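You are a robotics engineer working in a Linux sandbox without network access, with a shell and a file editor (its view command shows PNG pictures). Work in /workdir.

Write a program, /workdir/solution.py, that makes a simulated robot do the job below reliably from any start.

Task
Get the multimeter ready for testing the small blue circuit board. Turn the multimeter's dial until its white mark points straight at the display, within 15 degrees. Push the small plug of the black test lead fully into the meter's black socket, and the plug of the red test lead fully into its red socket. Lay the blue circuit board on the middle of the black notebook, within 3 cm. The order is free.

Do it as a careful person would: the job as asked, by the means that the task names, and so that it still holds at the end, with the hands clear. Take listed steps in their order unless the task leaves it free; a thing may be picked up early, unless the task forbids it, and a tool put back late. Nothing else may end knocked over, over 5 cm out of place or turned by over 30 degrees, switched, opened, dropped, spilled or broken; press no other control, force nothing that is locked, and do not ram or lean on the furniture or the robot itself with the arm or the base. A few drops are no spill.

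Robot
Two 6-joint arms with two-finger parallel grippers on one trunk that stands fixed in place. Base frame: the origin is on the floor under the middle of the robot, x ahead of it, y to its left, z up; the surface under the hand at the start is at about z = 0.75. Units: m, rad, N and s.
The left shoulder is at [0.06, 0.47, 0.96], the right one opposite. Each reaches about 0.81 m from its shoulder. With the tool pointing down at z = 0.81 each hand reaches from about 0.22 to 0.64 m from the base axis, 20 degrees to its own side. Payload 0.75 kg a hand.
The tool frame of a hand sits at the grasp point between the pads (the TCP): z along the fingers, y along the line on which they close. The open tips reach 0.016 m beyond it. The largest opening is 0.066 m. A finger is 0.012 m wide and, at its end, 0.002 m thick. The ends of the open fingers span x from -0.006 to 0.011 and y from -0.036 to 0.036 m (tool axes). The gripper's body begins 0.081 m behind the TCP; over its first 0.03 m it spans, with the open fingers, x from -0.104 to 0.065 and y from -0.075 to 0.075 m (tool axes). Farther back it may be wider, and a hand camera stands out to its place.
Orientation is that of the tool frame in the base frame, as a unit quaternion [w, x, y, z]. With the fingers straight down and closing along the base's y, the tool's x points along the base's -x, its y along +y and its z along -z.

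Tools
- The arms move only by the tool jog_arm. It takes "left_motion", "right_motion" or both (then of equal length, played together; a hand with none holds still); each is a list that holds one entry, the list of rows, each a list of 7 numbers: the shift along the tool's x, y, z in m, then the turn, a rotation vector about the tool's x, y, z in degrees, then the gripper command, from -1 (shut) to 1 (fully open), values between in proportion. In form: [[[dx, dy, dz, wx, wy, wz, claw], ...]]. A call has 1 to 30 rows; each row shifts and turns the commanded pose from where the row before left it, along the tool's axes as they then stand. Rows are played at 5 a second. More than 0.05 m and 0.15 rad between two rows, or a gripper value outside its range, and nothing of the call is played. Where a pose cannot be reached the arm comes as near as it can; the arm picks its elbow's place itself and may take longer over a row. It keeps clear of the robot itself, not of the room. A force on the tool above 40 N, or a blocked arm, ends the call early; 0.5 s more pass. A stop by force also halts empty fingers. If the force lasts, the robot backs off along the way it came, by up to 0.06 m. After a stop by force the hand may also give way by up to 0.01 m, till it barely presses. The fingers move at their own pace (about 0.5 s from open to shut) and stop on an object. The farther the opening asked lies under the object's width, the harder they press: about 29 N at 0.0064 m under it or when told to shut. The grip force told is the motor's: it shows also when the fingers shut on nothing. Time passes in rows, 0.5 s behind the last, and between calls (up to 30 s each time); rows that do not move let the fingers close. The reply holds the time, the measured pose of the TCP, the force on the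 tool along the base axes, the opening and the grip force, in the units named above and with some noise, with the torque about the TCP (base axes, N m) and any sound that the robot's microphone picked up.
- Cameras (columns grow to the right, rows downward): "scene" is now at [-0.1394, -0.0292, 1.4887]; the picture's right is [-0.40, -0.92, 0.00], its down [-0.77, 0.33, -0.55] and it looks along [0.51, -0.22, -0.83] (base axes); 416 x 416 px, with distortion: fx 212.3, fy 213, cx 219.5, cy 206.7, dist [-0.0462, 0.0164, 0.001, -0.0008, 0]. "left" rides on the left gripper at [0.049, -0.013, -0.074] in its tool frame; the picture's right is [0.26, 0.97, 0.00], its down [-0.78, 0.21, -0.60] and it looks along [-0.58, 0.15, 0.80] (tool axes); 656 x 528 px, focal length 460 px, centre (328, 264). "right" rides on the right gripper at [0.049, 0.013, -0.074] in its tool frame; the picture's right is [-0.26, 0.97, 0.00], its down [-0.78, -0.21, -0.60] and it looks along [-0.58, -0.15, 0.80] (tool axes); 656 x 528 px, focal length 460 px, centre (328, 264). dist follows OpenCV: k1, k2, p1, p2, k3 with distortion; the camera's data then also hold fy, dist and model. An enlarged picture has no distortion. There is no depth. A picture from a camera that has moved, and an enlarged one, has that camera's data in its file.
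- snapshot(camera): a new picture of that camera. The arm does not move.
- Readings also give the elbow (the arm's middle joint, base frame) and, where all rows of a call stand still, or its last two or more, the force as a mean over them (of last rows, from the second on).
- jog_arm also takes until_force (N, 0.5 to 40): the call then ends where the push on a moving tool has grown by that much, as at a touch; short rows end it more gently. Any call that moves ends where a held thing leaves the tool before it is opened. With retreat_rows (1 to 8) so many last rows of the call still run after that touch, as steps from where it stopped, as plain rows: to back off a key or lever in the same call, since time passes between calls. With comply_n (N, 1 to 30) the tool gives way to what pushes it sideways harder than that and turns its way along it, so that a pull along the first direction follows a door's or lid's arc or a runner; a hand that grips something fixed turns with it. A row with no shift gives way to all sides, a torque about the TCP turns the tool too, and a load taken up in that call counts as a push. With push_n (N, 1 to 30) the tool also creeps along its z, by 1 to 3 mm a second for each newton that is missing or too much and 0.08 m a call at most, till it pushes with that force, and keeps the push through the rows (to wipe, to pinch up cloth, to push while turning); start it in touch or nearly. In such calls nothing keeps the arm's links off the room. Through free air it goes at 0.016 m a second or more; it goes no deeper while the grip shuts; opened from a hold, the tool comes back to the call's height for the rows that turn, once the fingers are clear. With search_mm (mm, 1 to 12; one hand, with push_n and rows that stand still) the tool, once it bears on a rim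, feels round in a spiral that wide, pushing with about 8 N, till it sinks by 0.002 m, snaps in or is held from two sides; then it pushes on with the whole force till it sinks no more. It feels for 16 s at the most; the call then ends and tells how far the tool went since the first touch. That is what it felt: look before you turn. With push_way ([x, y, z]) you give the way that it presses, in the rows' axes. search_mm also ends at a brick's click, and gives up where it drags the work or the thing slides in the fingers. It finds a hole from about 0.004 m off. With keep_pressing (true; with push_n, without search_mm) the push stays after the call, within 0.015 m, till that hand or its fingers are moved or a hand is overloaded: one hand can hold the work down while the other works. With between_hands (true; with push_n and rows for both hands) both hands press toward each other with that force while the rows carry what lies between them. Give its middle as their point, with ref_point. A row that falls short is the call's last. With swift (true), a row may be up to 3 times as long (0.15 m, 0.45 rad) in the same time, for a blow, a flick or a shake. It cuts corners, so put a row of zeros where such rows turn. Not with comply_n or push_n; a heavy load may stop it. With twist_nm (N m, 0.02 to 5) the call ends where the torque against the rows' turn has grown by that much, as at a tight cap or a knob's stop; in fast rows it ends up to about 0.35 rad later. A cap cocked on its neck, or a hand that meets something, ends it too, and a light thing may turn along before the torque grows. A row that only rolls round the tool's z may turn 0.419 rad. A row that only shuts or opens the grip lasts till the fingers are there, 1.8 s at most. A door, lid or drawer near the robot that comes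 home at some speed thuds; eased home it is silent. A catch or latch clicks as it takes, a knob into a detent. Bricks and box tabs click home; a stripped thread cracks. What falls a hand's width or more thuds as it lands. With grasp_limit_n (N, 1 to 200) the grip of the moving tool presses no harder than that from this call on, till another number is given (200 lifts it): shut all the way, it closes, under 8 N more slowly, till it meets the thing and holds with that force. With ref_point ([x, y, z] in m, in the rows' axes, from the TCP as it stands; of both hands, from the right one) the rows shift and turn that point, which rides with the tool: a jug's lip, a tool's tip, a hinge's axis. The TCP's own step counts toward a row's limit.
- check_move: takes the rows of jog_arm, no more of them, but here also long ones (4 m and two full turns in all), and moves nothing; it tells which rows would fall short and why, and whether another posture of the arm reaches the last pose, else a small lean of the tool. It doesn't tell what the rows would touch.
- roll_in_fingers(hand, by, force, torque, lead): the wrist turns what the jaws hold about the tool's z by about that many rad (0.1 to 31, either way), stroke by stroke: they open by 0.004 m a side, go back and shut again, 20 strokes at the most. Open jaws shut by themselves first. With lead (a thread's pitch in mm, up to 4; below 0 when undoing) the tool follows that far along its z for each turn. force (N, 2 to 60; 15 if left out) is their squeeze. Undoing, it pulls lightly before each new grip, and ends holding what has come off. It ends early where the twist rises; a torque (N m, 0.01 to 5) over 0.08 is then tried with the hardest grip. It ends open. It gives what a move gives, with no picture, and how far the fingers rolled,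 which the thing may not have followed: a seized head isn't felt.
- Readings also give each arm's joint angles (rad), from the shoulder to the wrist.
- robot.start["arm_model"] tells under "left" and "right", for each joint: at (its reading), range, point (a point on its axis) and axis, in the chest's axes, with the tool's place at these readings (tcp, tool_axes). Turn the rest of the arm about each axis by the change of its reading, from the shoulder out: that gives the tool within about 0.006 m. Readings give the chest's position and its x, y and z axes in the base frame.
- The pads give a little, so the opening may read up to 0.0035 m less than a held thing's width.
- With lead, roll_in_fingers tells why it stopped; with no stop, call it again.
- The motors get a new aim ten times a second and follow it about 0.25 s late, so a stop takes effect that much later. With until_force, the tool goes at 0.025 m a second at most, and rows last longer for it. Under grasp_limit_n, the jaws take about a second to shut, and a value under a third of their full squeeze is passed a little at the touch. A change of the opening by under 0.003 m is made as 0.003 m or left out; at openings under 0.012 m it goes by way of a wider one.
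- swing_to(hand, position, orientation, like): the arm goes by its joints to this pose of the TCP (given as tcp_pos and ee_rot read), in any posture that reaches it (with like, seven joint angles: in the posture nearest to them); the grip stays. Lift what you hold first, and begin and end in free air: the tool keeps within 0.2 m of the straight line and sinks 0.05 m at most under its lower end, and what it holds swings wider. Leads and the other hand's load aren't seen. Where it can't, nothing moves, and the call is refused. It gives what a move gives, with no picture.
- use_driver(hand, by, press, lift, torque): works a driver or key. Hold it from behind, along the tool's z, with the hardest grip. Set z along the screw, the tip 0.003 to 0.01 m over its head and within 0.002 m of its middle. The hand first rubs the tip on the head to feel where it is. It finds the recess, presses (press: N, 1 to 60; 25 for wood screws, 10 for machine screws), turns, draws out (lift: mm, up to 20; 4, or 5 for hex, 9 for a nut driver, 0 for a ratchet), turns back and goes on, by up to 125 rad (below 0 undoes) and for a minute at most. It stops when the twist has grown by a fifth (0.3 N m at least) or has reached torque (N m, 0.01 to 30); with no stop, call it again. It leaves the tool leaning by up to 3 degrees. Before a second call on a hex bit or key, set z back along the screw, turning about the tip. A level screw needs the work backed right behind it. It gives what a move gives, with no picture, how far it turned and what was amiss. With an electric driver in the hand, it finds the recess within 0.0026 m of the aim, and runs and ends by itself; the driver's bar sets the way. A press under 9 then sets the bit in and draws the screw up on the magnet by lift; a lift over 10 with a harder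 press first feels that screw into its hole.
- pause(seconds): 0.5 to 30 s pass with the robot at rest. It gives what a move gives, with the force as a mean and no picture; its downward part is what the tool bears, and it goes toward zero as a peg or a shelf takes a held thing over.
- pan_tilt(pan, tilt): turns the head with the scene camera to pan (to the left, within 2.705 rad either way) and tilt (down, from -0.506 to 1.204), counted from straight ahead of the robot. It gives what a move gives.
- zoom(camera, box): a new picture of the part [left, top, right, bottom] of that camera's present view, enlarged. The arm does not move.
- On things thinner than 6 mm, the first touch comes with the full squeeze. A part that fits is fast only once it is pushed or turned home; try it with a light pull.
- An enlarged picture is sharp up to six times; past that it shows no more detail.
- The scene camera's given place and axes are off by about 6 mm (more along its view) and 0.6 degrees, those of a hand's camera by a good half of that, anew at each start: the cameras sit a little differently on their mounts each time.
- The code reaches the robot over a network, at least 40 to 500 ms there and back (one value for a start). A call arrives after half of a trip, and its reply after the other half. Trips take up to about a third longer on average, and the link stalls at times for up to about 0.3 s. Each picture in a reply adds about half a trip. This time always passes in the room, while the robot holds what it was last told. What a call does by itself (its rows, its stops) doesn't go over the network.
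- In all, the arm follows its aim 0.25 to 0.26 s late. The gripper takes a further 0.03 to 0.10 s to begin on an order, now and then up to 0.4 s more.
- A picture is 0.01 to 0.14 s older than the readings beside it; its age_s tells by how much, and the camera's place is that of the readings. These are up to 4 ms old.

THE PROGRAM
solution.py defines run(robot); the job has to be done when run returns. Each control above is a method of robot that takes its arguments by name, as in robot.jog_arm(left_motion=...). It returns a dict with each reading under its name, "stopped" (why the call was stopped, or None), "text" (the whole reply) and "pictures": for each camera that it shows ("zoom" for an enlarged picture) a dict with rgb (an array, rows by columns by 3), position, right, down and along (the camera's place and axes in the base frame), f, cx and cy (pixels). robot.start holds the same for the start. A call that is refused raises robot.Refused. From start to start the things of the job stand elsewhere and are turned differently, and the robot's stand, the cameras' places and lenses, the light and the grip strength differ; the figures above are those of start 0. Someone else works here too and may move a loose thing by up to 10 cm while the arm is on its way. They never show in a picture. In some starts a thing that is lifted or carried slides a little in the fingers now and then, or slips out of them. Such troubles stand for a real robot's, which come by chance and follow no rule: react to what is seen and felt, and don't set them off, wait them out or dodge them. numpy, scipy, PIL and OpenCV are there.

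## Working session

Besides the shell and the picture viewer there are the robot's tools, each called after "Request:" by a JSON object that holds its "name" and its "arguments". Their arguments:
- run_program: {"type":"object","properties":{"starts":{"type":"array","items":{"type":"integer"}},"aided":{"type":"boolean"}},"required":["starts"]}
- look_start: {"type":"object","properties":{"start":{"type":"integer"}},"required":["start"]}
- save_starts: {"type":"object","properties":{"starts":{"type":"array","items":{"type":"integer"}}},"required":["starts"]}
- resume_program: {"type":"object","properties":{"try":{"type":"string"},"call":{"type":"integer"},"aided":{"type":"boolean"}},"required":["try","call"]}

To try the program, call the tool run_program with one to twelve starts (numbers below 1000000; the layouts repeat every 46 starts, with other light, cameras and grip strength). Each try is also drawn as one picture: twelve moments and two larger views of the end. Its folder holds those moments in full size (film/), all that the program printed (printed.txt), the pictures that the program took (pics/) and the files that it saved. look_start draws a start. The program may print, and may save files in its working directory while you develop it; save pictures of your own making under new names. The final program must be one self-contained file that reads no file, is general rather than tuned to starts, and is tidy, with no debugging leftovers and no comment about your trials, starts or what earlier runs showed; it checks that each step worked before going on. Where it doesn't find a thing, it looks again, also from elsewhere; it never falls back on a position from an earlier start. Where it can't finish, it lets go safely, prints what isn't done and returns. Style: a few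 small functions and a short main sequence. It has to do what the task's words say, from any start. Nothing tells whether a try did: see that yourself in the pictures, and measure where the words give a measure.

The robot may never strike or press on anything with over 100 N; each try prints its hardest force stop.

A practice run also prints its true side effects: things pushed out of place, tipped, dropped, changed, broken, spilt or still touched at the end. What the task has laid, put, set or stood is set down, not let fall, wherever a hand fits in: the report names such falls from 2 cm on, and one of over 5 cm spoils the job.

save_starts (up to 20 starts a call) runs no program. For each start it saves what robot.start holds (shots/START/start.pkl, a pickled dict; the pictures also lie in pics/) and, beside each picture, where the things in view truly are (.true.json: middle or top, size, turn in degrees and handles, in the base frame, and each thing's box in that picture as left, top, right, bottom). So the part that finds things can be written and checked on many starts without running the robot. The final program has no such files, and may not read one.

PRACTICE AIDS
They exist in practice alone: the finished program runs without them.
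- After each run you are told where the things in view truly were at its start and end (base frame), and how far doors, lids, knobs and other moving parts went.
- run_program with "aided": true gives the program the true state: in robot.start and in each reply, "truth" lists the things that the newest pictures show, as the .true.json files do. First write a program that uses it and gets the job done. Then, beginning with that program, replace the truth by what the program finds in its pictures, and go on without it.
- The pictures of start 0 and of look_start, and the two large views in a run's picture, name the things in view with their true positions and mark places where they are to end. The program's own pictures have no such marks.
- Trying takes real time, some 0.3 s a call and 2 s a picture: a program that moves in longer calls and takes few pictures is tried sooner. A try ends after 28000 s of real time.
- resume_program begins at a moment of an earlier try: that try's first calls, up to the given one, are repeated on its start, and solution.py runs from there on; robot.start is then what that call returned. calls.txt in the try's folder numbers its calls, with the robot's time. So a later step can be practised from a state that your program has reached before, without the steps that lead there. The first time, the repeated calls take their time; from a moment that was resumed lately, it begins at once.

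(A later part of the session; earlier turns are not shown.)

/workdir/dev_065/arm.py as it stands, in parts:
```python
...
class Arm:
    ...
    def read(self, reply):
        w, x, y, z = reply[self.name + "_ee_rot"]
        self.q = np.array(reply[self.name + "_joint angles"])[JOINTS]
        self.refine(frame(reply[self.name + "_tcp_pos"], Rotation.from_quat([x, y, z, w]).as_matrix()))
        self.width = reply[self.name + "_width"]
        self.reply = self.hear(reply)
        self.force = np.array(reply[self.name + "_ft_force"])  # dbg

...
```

```bash
cd /workdir && sed -n 75,140p dev/geo.py; sed -n 1,67p dev/meter.py; sed -n 125,150p dev/meter.py; cat dev/shape.py | sed -n '1,9p;25,100p'
```

```text
def grid(*spans):
    return np.reshape(np.meshgrid(*[np.linspace(*span) for span in spans]), (len(spans), -1)).T


def raised(pose, height):
    return frame(height * UP) @ pose


def backed(pose, distance):
    return pose @ frame(-distance * UP)


def downward(yaw, tilt=0.0):
    """Tool axes with the fingers down, the camera facing along yaw, the tips tilted forward."""
    return turn("z", yaw) @ turn("y", 180 - tilt)


class View:
    """A picture with its camera."""

    def __init__(self, picture, shift=0.0):
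        axes = np.column_stack([picture["right"], picture["down"], picture["along"]])
        self.pose = frame(picture["position"] + shift, Rotation.from_matrix(axes).as_matrix())
        self.rgb = np.asarray(picture["rgb"], np.float32)
        self.f, self.centre = picture["f"], np.array([picture["cx"], picture["cy"]])
        self.size = np.array(self.rgb.shape[1::-1])

    def project(self, points):
        local = apply(inverse(self.pose), points)
        return self.centre + self.f * local[..., :2] / np.maximum(local[..., 2:], MM)

    def on_plane(self, pixels, plane):
        """Where the rays through these pixels meet a frame's plane z = 0, in that frame."""
        camera = inverse(plane) @ self.pose
        flat = (np.asarray(pixels) - self.centre) / self.f
        rays = np.concatenate([flat, np.ones_like(flat[..., :1])], -1) @ camera[:3, :3].T
        return camera[:3, 3] - rays * camera[2, 3] / rays[..., 2:]

    def plan(self, plane, half, pitch, hiders=()):
        """The plane z = 0 of a frame as seen from straight above, and where it is in view."""
        xs, ys = (np.arange(-round(h / pitch), round(h / pitch) + 1) * pitch for h in half)
        points = apply(plane, np.dstack([*np.meshgrid(xs, -ys), np.zeros((len(ys), len(xs)))]))
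        pixels = self.project(points).astype(np.float32)
        blur = 0.4 * self.f * pitch / norm(plane[:3, 3] - self.pose[:3, 3])
        source = cv2.GaussianBlur(self.rgb, (0, 0), max(blur, 0.3))
        image = cv2.remap(source, pixels, None, cv2.INTER_LINEAR, borderMode=cv2.BORDER_REPLICATE)
        free = np.ones(self.size[::-1], np.uint8)
        for part in hiders:
            cv2.fillConvexPoly(free, cv2.convexHull(np.int32(self.project(part))), 0)
        rays = self.pose[:3, 3] - points
        past_plate = points[..., 0] + rays[..., 0] * (PLATE_TOP - points[..., 2]) / rays[..., 2] > PLATE_EDGE
        return image, (cv2.remap(free, pixels, None, cv2.INTER_NEAREST) > 0) & past_plate


def plan_point(image, pixels, pitch):
    """Plan pixels (column, row) as points of the plan's frame."""
    flat = (np.asarray(pixels, float) - (np.array(image.shape[1::-1]) - 1) / 2) * [pitch, -pitch]
    return np.concatenate([flat, np.zeros_like(flat[..., :1])], -1)

FACE_Z = DESK + 26 * MM
FACE_HALF = (34 * MM, 68 * MM)
FACE_PITCH = 0.25 * MM
BAR_TOP = 11 * MM
STEADY = (0.003, 0.003, 0.001, 0.007, 0.007, 0.02)
SOCKETS = {"red": np.array([14, -34, 0.7]) * MM, "black": np.array([14, -48, 0.7]) * MM}
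# What is printed on the meter: word, left, right, foot and top in tenths of a mm from the dial's axis.
WORDS = [("Corvitap", -221, -59, 586, 622), ("MX", 151, 221, 587, 621), ("CONT", -40, 41, 232, 254),
         ("20V", -206, -137, 159, 185), ("200", 132, 185, 162, 183), ("2V", -266, -220, 16, 42),
         ("20k", 203, 254, 19, 40), ("OFF", -208, -132, -185, -158), ("DIODE", 132, 211, -181, -162),
         ("250", -273, -211, -337, -310), ("V", -201, -173, -337, -310), ("MAX", -165, -82, -337, -310),
         ("V", -49, -20, -344, -313), ("DIGITAL", -241, -118, -422, -401), ("COM", -54, 35, -476, -450),
         ("MULTIMETER", -282, -74, -460, -437), ("2000", -275, -207, -496, -474), ("COUNT", -196, -82, -496, -474)]


def arc(x, y, radius, first=0, last=360):
    angles = np.radians(np.linspace(first, last, 40))
    return np.column_stack([x + radius * np.cos(angles), y + radius * np.sin(angles)])


def meter_sketch(half, pitch):
    """A drawing of the meter's face from straight above, in grey."""
    image = np.full((2001, 2001), 160, np.uint8)

    def line(points, grey=200, width=0.75):
        pixels = [np.int32(np.round(np.multiply(points, [10, -10]) + 1000))]
        cv2.polylines(image, pixels, False, grey, round(width * 10)) if width else cv2.fillPoly(image, pixels, grey)

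    def box(left, low, right, high):
        return [(left, low), (right, low), (right, high), (left, high), (left, low)]

    line(box(-33.3, -57.8, 33.3, 65.7), 62, 0)
    line(box(-24.5, 36.4, 24.5, 56.3), 160, 0)
    line(box(-29.4, -25.3, 29.4, 30.2))
    line([(20, -32.8), (25.5, -32.8), (25.5, -46.4), (20, -46.4)])
    for first, last in [(121, 193), (77, 103), (-13, 59), (-58, -32)]:
        line(arc(0, 0, 19.7, first, last), 170, 0.6)
    for angle in range(-45, 226, 45):
        line([arc(0, 0, radius, angle)[0] for radius in (17.2, 19)], 200, 1.0)
    for x, y, radius, grey in [(14, -34, 5.1, 100), (14, -34, 2.2, 10), (14, -48, 2.2, 10)]:
        line(arc(x, y, radius), grey, 0)
    for word, left, right, low, high in WORDS:
        text = cv2.putText(np.zeros((200, 1200), np.uint8), word, (20, 150), cv2.FONT_HERSHEY_SIMPLEX, 4, 150, 19)
        x, y, width, height = cv2.boundingRect(text)
        place = image[1000 - high:1000 - low, 1000 + left:1000 + right]
        place += cv2.resize(text[y:y + height, x:x + width], place.shape[::-1], interpolation=cv2.INTER_AREA)
    above = View(dict(rgb=np.dstack([image] * 3), position=UP, right=[1, 0, 0], down=[0, -1, 0], along=-UP,
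                      f=10000, cx=1000, cy=1000))
    return above.plan(np.eye(4), half, pitch)[0]


def detail(image, pitch, size):
    """Log brightness without what is wider than size."""
    grey = np.log(image.mean(-1) + 25)
    return grey - cv2.GaussianBlur(grey, (0, 0), size / pitch)


def subpixel_peak(scores):
    _, top, _, (x, y) = cv2.minMaxLoc(scores)
    if not (0 < x < scores.shape[1] - 1 and 0 < y < scores.shape[0] - 1):
        return 0.0, np.zeros(2)
    cuts = np.array([scores[y, x - 1:x + 2], scores[y - 1:y + 2, x]])
    bend = np.minimum(cuts[:, 0] - 2 * cuts[:, 1] + cuts[:, 2], -1e-6)
    return top, [x, y] + (cuts[:, 0] - cuts[:, 2]) / (2 * bend) - (len(scores) - 1) / 2


    for plane in (raised(guess, height) for height in heights):
        image, seen = view.plan(plane, (reach + 0.075,) * 2, MM)
        image = features(image) * seen
        for yaw in yaws:
            matrix = cv2.getRotationMatrix2D((np.array(image.shape) - 1) / 2, -float(yaw), 1)
            turned = cv2.warpAffine(image, matrix, image.shape)
            spread = cv2.boxFilter(turned ** 2, -1, template.shape[::-1], normalize=False)[65:-65, 32:-32]
            scores = cv2.matchTemplate(turned, template, cv2.TM_CCORR) / np.sqrt((spread + 0.1 * energy) * energy)
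            _, score, _, pixel = cv2.minMaxLoc(scores)
            found.append((score, plane @ turn("z", yaw) @ frame(plan_point(scores, pixel, MM))))
    return max(found, key=lambda entry: entry[0])


def mark_direction(view, meter):
    """The yaw of the dial's white mark in the meter's frame, or None where it does not show."""
    yaws = np.arange(360)
    spots = grid((9 * MM, 14.5 * MM, 12), (-2 * MM, 2 * MM, 3), (BAR_TOP, BAR_TOP, 1))
    pixels = np.float32([view.project(apply(meter @ turn("z", yaw), spots)) for yaw in yaws])
    shade = cv2.remap(np.log(view.rgb.min(-1) + 25), pixels, None, cv2.INTER_LINEAR).reshape(-1, 3, 12)
    stripe = np.percentile(shade[:, 1] - np.maximum(shade[:, 0], shade[:, 2]), 25, axis=1)
    stripe = gaussian_filter1d(stripe, 2, mode="wrap")
    trace("mark", np.argmax(stripe), round(stripe.max(), 2))
    return np.argmax(stripe) if stripe.max() > 0.15 else None


def ring(radius, level, axis=2, lift=0.0):
    """A circle round the z axis (or, raised by lift, round the x axis), given in mm."""
    x, y = arc(0, 0, radius, 0, 351).T
    points = [x, y, 0 * x + level] if axis == 2 else [0 * x + level, x, y + lift]
    return np.column_stack(points) * MM


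def hull_of(view, points):
    pixels = view.project(points)
    order = cv2.convexHull(np.float32(pixels), returnPoints=False).ravel()
    return np.r_[order, order[0]], pixels


def covered(view, parts, pixels, margin=0.0):
    """Which pixels lie within the outline of one of the convex parts."""
    inside = np.zeros(pixels.shape[:-1], bool)
    for part in parts:
        order, corners = hull_of(view, part)
        edges = np.diff(corners[order], axis=0)
        normals = edges[:, ::-1] * [1, -1] / (norm(edges)[:, None] + 1e-9)
        inside |= (pixels @ normals.T - np.sum(corners[order[:-1]] * normals, 1)).max(-1) < margin
    return inside


def outline(view, pose, parts, hiders=(), count=60):
    """Points of a body that form its outline in a view, and the outward normals there."""
    placed = [apply(pose, part) for part in parts]
    points, normals = [], []
    for k, part in enumerate(parts):
        order, corners = hull_of(view, placed[k])
        edges = np.diff(corners[order], axis=0)
        lengths = np.r_[0, np.cumsum(norm(edges))]
        stations = (np.arange(count) + 0.5) / count * lengths[-1]
        edge = edges[np.searchsorted(lengths, stations) - 1]
        on = np.column_stack([np.interp(stations, lengths, column) for column in part[order].T])
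        pixels = view.project(apply(pose, on))
        free = ~covered(view, placed[:k] + placed[k + 1:], pixels, 1) & ~covered(view, hiders, pixels, 3)
        free &= ((pixels > 2) & (pixels < view.size - 3)).all(1)
        points.append(on[free])
        normals.append((edge[:, ::-1] * [1, -1] / norm(edge)[:, None])[free])
    return np.vstack(points), np.vstack(normals)


def edges_near(shade, pixels, normals, reach):
    """How far along each normal the shade falls off most steeply, and by how much."""
    along = np.linspace(-reach, reach, 41)
    spots = np.float32(pixels[:, None] + normals[:, None] * along[:, None])
    profile = cv2.remap(shade, spots, None, cv2.INTER_LINEAR, borderMode=cv2.BORDER_REPLICATE)
    fall = -gaussian_filter1d(profile, 1.5, order=1, mode="nearest") * 3.8
    peak = np.argmax(fall * np.exp(-0.5 * (along / reach) ** 2), 1).clip(1, 39)
    low, top, high = (fall[range(len(peak)), peak + k] for k in (-1, 0, 1))
    fine = np.clip((low - high) / (2 * np.minimum(low - 2 * top + high, -1e-6)), -1, 1)
    return along[peak] + fine * reach / 20, np.clip(top, 0, None)


def fit_outline(view, shade, guess, parts, spread, reaches, hiders=()):
    """Moves a body from its guessed pose, by about `spread` at most, till its outline lies on the
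    edges of `shade` (1 on the body, 0 off it). Gives the pose and the share of outline that fits."""
    pose = guess
    scale = view.f / norm(apply(guess, parts[0][0]) - view.pose[:3, 3])
    for reach in np.multiply(reaches, scale):
        points, normals = outline(view, pose, parts, hiders)
        if len(points) < 10:
            return guess, 0.0
        pixels = view.project(apply(pose, points))
        smooth = cv2.GaussianBlur(shade, (0, 0), max(0.6, reach / 20))
        shifts, strength = edges_near(smooth, pixels, normals, max(reach, 5))
        weight = np.clip(strength / 0.25 - 0.3, 0, 1)

        def off(step):
            return np.sum((view.project(apply(nudged(pose, step), points)) - pixels) * normals, 1) - shifts

        def misses(step):
            soft = np.arcsinh(off(step) / (reach / 8)) * weight
            return np.r_[soft, step_to(guess, nudged(pose, step)) / spread]

        step = least_squares(misses, np.zeros(6), x_scale=np.array(spread), max_nfev=15).x
        fits = np.mean((abs(off(step)) < max(0.25 * MM * scale, 1.2)) * weight)
        pose = nudged(pose, step)
    return pose, fits
```

```bash
cd /workdir && cat dev/board.py; cat mk.sh
```

```text
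LEAD_OPENING = 16 * MM


def find_notebook(bench):
    score, notebook = spot_body(bench.desk, "dark", frame([0.55, 0, DESK]), NOTEBOOK, yawed(4, 180), 0.28, 3 * MM)
    trace("notebook", round(score, 2), show(notebook))
    if score < 0.6:
        raise Trouble("the notebook was not found")
    return notebook


def find_board(bench):
    """The blue board, on the desk or on the notebook, and the middle of the notebook's cover."""
    for view, hiders in bench.views():
        score, board = spot_body(view, "blue", frame([0.42, 0, DESK]), BOARD, yawed(10, 180), 0.3, 1.5 * MM, hiders)
        trace("board", round(score, 2), show(board))
        if score > 0.4:
            notebook = find_notebook(bench)
            if gap(board[:3, 3], [(notebook, NOTEBOOK[0].max(0))]) < 0:
                board[:3, 3] = view.on_plane(view.project(board[:3, 3]), frame(COVER * UP)) + COVER * UP
            return board, np.r_[notebook[:2, 3], COVER]
    raise Trouble("the blue board was not found")


def see_board(arm, guess, reach):
    view = arm.look()
    score, board = spot_body(view, "blue", guess, BOARD, yawed(4, 180), reach, 0.7 * MM, arm.fingers)
    trace("see board", round(score, 2), show(board))
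    keep("board", view, P=board, parts="BOARD")
    if score < 0.33:
        raise Trouble("the blue board is not where it was seen")
    return board, view


def beyond_board(spots):
    return np.max(abs(spots[..., :2]) - BOARD[0].max(0)[:2], -1)


def leads_round(view, board, hiders):
    """The pieces of lead on the board and near it, the inmost first, as points in the board's frame."""
    image, seen = view.plan(raised(board, 2 * MM), (0.05, 0.045), 0.5 * MM, hiders)
    spots = plan_point(image, np.dstack(np.indices(seen.shape)[::-1]), 0.5 * MM)
    red, green, blue = np.moveaxis(np.log(image + 10) - np.median(np.log(image[seen] + 10), 0), -1, 0)
    black = (green < np.clip(4 * (blue - red) - 0.8, -0.9, -0.25)) & (shade_of(image, "blue") < 0.3)
    mask = np.uint8(seen & (black | (shade_of(image, "red") > 0.5)))
    pieces = cv2.connectedComponents(cv2.erode(mask, np.ones((3, 3))))[1]
    labels = np.unique(pieces[(pieces > 0) & (beyond_board(spots) > 5 * MM)])
    return sorted((spots[pieces == label][::3] for label in labels), key=lambda lead: beyond_board(lead).min())


def course(points):
    """A frame amid some points of a lead, with x along them."""
    along = np.linalg.svd(points - points.mean(0), full_matrices=False)[2][0]
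    return level(points.mean(0), np.degrees(np.arctan2(along[1], along[0])))


def pinch(place, yaw, tilt):
    """The tool's pose with the lowest corner of the fingertips at the height of a place."""
    return frame(place + 5 * MM * np.sin(np.radians(abs(tilt))) * UP) @ downward(yaw, tilt) @ frame(-TIP)


def board_grips(bench, arm, board, leads):
    """Costs, poses and openings for taking the board by two edges, and their room from the leads."""
    for quarter, skew, tilt, along in product(range(4), (0, 18, -18, 33, -33), (15, 0, 28, 38), (0, -0.011, 0.011)):
        side, width = turn("z", 90 * quarter) @ frame([along, 0, 0]) @ turn("z", skew), (0.032, 0.042)[quarter % 2]
        pose, slant = board @ pinch(side[:3, 3], heading(side), tilt), np.radians(abs(skew))
        opening = width / np.cos(slant) + 0.01 * np.tan(slant) + 0.012
        if opening > OPENING or (skew and along) or gap(apply(pose, finger_edges(opening)), bench.blocks[1:]) < 2 * MM:
            continue
        if arm.reaches(pose, bench.blocks) and arm.reaches(raised(pose, 0.03), bench.blocks):
            room = min((gap(lead, [(side, np.array([0, opening / 2, 0]))]) for lead in leads), default=1)
            outward = abs(wrap(heading(board @ side) - arm.bearing(board[:3, 3])))
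            cost = 3 * max(1 - room / 0.012, 0) + abs(tilt - 15) / 50 + outward / 400 + 15 * abs(along) + slant
            yield cost + arm.strain(pose), pose, opening, room


def lead_grips(bench, arm, board, lead):
    """Costs and poses for pinching a lead just beside the board."""
    for spot, flip, tilt in product(lead[abs(beyond_board(lead) - 0.016) < 5 * MM][::4], (0, 180), (10, 25)):
        near = lead[norm(lead - spot) < 7 * MM]
        piece = course(near)
        pose = board @ pinch(piece[:3, 3], heading(piece) + flip, tilt)
        fingers = apply(pose, finger_edges(LEAD_OPENING))
        room = min(gap(fingers, bench.blocks[1:]), gap(fingers, [(board, BOARD[0].max(0) + 6 * MM * UP)]))
        thin = np.all(np.ptp(apply(inverse(piece), near)[:, :2], axis=0) * [-1, 1] < [-8 * MM, 5 * MM])
        if thin and room > 3 * MM and arm.reaches(pose, bench.blocks) and arm.reaches(raised(pose, 0.03), bench.blocks):
            yield beyond_board(spot) / 0.02 + max(1 - room / 0.008, 0) + tilt / 100 + arm.strain(pose), pose


def lead_places(bench, arm, board, lead, pose):
    """Costs and poses for laying the pinched lead down where it runs well past the board."""
    chord = course(lead[beyond_board(lead) < beyond_board(lead).min() + 0.02])
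    sockets = apply(bench.meter, SOCKETS["black"])
    for place in bench.free_places(0.012):
        shift = (place - apply(pose, TIP)) * [1, 1, 0]
        aside = apply(inverse(frame(shift) @ board @ chord) @ board, BOARD[0])[:, 1]
        way = np.linspace(0, shift, 5)[:, None] + apply(pose, finger_edges(LEAD_OPENING))
        if max(aside.min(), -aside.max()) > 0.025 and norm(shift) < 0.1 and gap(way, bench.blocks[1:]) > 3 * MM:
            if arm.reaches(frame(shift) @ pose, bench.blocks):
                pull = norm(place - sockets) - norm(place - shift - sockets)
                yield norm(shift) + 2 * max(pull, 0) * bool(bench.seated), frame(shift) @ pose


def board_places(bench, arm, target, held):
    """Costs and poses for laying the held board down at a target, or a little short of it."""
    for tilt, aside, short in product(range(12, 41, 4), (0, -25, 25), (0, 8 * MM)):
        place = apply(level(target, arm.bearing(target)), [-short, 0, 0])
        pose = pinch(place, arm.bearing(target) + aside, tilt)
        pose = frame((place - apply(pose, held[:3, 3])) * [1, 1, 0]) @ pose
        if arm.reaches(pose, bench.blocks):
            yield tilt / 60 + arm.strain(pose) + 12 * short, pose


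def shut_at(arm, pose, opening):
    """Sets the fingertips down at a pose and shuts them."""
    arm.grip(opening)
    arm.settle(raised(pose, 0.01), 1.5 * MM)
    arm.settle(raised(pose, -2 * MM), 2.5 * MM)
    arm.grip(0)


def shift_lead(bench, arm, board, lead):
    """Lifts a lead off the board and lays it aside. Tells whether there was a way to."""
    for _, pose in sorted(lead_grips(bench, arm, board, lead), key=lambda grip: grip[0]):
        for _, place in sorted(lead_places(bench, arm, board, lead, pose), key=lambda option: option[0]):
            trace("PLAN shift", arm.name, show(pose), show(place))
            arm.travel(raised(pose, 0.03), bench.blocks)
            shut_at(arm, pose, LEAD_OPENING)
            tell(arm, "lead shut"); keep("laid", arm.look())  # dbg
            for goal in (raised(pose, 0.016), raised(place, 0.016), raised(place, 4 * MM)):
                arm.glide(goal)
            keep("laid", arm.look())
            arm.release(LEAD_OPENING)
            return True
    return False


def slide_clear(bench, arm, board, leads, target):
    """Draws the gripped board away from a lead that it could scoop up on its way to the target."""
    spots = np.vstack([np.zeros((0, 3)), *leads])
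    ahead = spots[(beyond_board(spots) < 8 * MM) & (spots @ apply(inverse(board), target) > 0)]
    if len(ahead):
        way = board[:3, :3] @ ahead.mean(0)
        clear = frame(2 * MM * UP - 0.02 * way / norm(way)) @ arm.pose
        trace("PLAN slide", np.round(way * 1e3), arm.reaches(clear, bench.blocks))
        if arm.reaches(clear, bench.blocks):
            arm.glide(clear)
            keep("laid", arm.look())


def carry_board(bench, arm, board, leads, pose, opening, target):
    place, = cheapest(board_places(bench, arm, target, inverse(pose) @ board), "the notebook is out of reach")
    trace("PLAN board", arm.name, round(opening, 3), round(arm.slack(place), 3), show(pose), show(place))
    arm.travel(raised(pose, 0.03), bench.blocks)
    shut_at(arm, frame(see_board(arm, board, 0.008)[0][:3, 3] - board[:3, 3]) @ pose, opening)
    tell(arm, "board shut")
    arm.expect(25 * MM, 55 * MM, "the blue board")
    slide_clear(bench, arm, board, leads, target)
    arm.rise(0.02)
    keep("laid", arm.look())
    arm.travel(arm.pose_at(arm.lifted(arm.solve(place), place[2, 3] + 0.022)), bench.blocks, 0.6)
    arm.settle(raised(place, -2 * MM), 3 * MM)
    tell(arm, "board laid")
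    keep("laid", arm.look())
    arm.release(opening)


def lay_board(bench, may_wait=False):
    """True where the blue board is seen on the notebook's middle; else lays it there, or first
    takes a lead off it. A board that may wait is left alone while a lead is in the way."""
    guess, middle = find_board(bench)
    if norm((middle - guess[:3, 3])[:2]) < 0.02:
        return True
    arm = min(bench.arms, key=lambda arm: max(norm([middle, guess[:3, 3]] - arm.shoulder)))
    board, view = see_board(bench.face(guess[:3, 3], 0.17, arms=[arm]), guess, 0.025)
    leads = leads_round(view, board, arm.fingers)
    pose, opening, room = cheapest(board_grips(bench, arm, board, leads), "the blue board is out of reach")
    tangled = leads and (room < 5 * MM or beyond_board(leads[0]).min() < -4 * MM)
    trace("PLAN leads", len(leads), round(room, 3), bool(tangled), leads and round(beyond_board(leads[0]).min(), 4))
    if tangled and may_wait:
        return True
    if not (tangled and bench.tries < 4 and shift_lead(bench, arm, board, leads[0])):
        carry_board(bench, arm, board, leads, pose, opening, middle + (board - guess)[:3, 3])
    return False
#!/bin/bash
cd /workdir/dev; cat geo.py dbg.py meter.py shape.py plug.py held.py arm.py bench.py dial.py board.py lead.py "$@" > ../solution.py; python3 -m py_compile ../solution.py
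```

```bash
cd /workdir && cat > final.py <<'EOF'
"""Builds /workdir/final_solution.py from the dev parts, without the debugging."""
import ast,re,sys
PARTS=[('geo',None),('meter',"Seeing the multimeter"),('shape',"Outlines of the fingers and of other bodies"),('plug',"Seeing things by their colour"),
       ('held',"Seeing a plug from near by"),('arm',"Moving an arm"),('bench',"The desk and the two arms"),('dial',"Turning the dial"),
       ('board',"Laying the board"),('lead',"Plugging in the leads"),('main',"The job")]
src=''
for n,title in PARTS:
    s=open(f'/workdir/dev/{n}.py').read().strip('\n')+'\n'
    src+=(f'\n\n# ---- {title} ----\n\n'+('\n' if s.startswith(('def','class')) else '') if title else '')+s
DBG={'trace','keep','tell','note','save'}
def dbg(n):
    if not isinstance(n,ast.Expr): return False
    v=n.value.body if isinstance(n.value,ast.IfExp) else n.value
    return isinstance(v,ast.Call) and isinstance(v.func,ast.Name) and v.func.id in DBG
lines=src.split('\n');drop=set()
for n in ast.walk(ast.parse(src)):
    if dbg(n): drop|=set(range(n.lineno-1,n.end_lineno))
src='\n'.join(l for k,l in enumerate(lines) if k not in drop and not l.endswith('# dbg'))
src=re.sub(r'spy\((self\.robot\.\w+\([^()]*\))\)',r'\1',src)
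open('/workdir/final_solution.py','w').write(src)
tree=ast.parse(src)
import builtins
top={n.name for n in tree.body if isinstance(n,(ast.FunctionDef,ast.ClassDef))}
for n in tree.body:
    if isinstance(n,ast.Assign): top|={t.id for t in ast.walk(n) if isinstance(t,ast.Name) and isinstance(t.ctx,ast.Store)}
    if isinstance(n,(ast.Import,ast.ImportFrom)): top|={(a.asname or a.name) for a in n.names}
loads={n.id for n in ast.walk(tree) if isinstance(n,ast.Name) and isinstance(n.ctx,ast.Load)}
attrs={n.attr for n in ast.walk(tree) if isinstance(n,ast.Attribute) and isinstance(n.ctx,ast.Load)}
print('unused top',top-loads-{'run'})
print('unused attrs',({n.attr for n in ast.walk(tree) if isinstance(n,ast.Attribute) and isinstance(n.ctx,ast.Store)}|{f.name for c in tree.body if isinstance(c,ast.ClassDef) for f in c.body if isinstance(f,ast.FunctionDef)})-attrs-{'__init__'})
funcs=[n for n in tree.body if isinstance(n,ast.FunctionDef)]+[f for c in tree.body if isinstance(c,ast.ClassDef) for f in c.body if isinstance(f,ast.FunctionDef)]
nodoc=[]
for f in funcs:
    st={n.id for n in ast.walk(f) if isinstance(n,ast.Name) and isinstance(n.ctx,ast.Store)}|{n.arg for n in ast.walk(f) if isinstance(n,ast.arg)}|{n.name for n in ast.walk(f) if isinstance(n,(ast.FunctionDef,ast.ExceptHandler)) and n is not f}
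    ld={n.id for n in ast.walk(f) if isinstance(n,ast.Name) and isinstance(n.ctx,ast.Load)}
    if st-ld-{'_','self',None}: print('unused in',f.name,st-ld-{'_','self',None})
    if ld-st-top-set(dir(builtins)): print('UNDEFINED in',f.name,ld-st-top-set(dir(builtins)))
    if (st&top)-{'_'}: print('shadows in',f.name,st&top)
    if not ast.get_docstring(f) and f.end_lineno-f.lineno>3: nodoc.append(f.name)
    if f.end_lineno-f.lineno>22: print('long',f.name,f.end_lineno-f.lineno)
print('no doc',nodoc)
for k,l in enumerate(src.split('\n')):
    if len(l)>120: print(k+1,len(l),l.strip()[:70])
print(len(src.split('\n')),'lines',len(funcs),'functions')
EOF
python3 final.py; sed -n 1,9p dev/shape.py >/dev/null; grep -n "shift=0.0\|View(.*, " dev/{geo,meter,arm,bench,lead,board}.py | cut -c1-120
```

```text
unused top set()
unused attrs set()
long meter_sketch 28
shadows in ring {'level'}
long fit_outline 24
long search_plug 26
shadows in gap {'block'}
long turn_dial 24
unused in plug_is_in {'plug'}
long hand_over 23
unused in swing {'lead'}
shadows in travel {'over'}
shadows in expect {'least'}
shadows in let_go {'holds'}
long take 24
no doc ['subpixel_peak', 'find_notebook', 'see_board', 'carry_board', 'stand_plug', 'push_in', 'pick_up', 'run', '__init__', '__init__', '__init__', 'read', 'solve', 'settle', '__init__', 'blocks', 'park', 'find_meter']
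502 123 groups = [(0, 0)], [(26, 0), (0, -35), (0, 35)], product([0], (-90, -6
530 126 fits = [fit_plug(view, pose, PLUG + [PIN] * int(lies(pose)), hiders, [
761 127 rates = np.array([apply(self.pose_at(self.q + 0.001 * np.eye(6)[k]), p
823 122 if gap(apply(pose, np.vstack(finger_parts(OPENING))), blocks) > 0.03 a
824 123 found.append((axes[2, :3] @ ray + 0.001 * abs(spin) + self.strain(pose
1354 126 yield 2 * cost + least(plug_plans(bench, colour, level(place, yaw))) +
1365 124 ways = [backed(plug @ grip, 0.1)] + [level(place, yaw + more) @ turn("
1408 125 if score > 0.6 - 0.06 * bench.tries and any(any(plug_grips(bench, gues
1418 122 if norm(tried - guess).min() > 0.012 and any(arm.viewpoints(guess, ben
1729 lines 163 functions
dev/geo.py:97:    def __init__(self, picture, shift=0.0):
dev/meter.py:48:    above = View(dict(rgb=np.dstack([image] * 3), position=UP, right=[1, 0, 0], down=[0, -1, 0], along=-
dev/bench.py:12:        image, seen = View(robot.zoom(camera="scene", box=corners)["pictures"]["zoom"]).plan(plane, half
dev/bench.py:15:    return View(dict(rgb=mosaic, position=whole.pose[:3, 3], right=[1, 0, 0], down=[0, -1, 0], along=[0,
```

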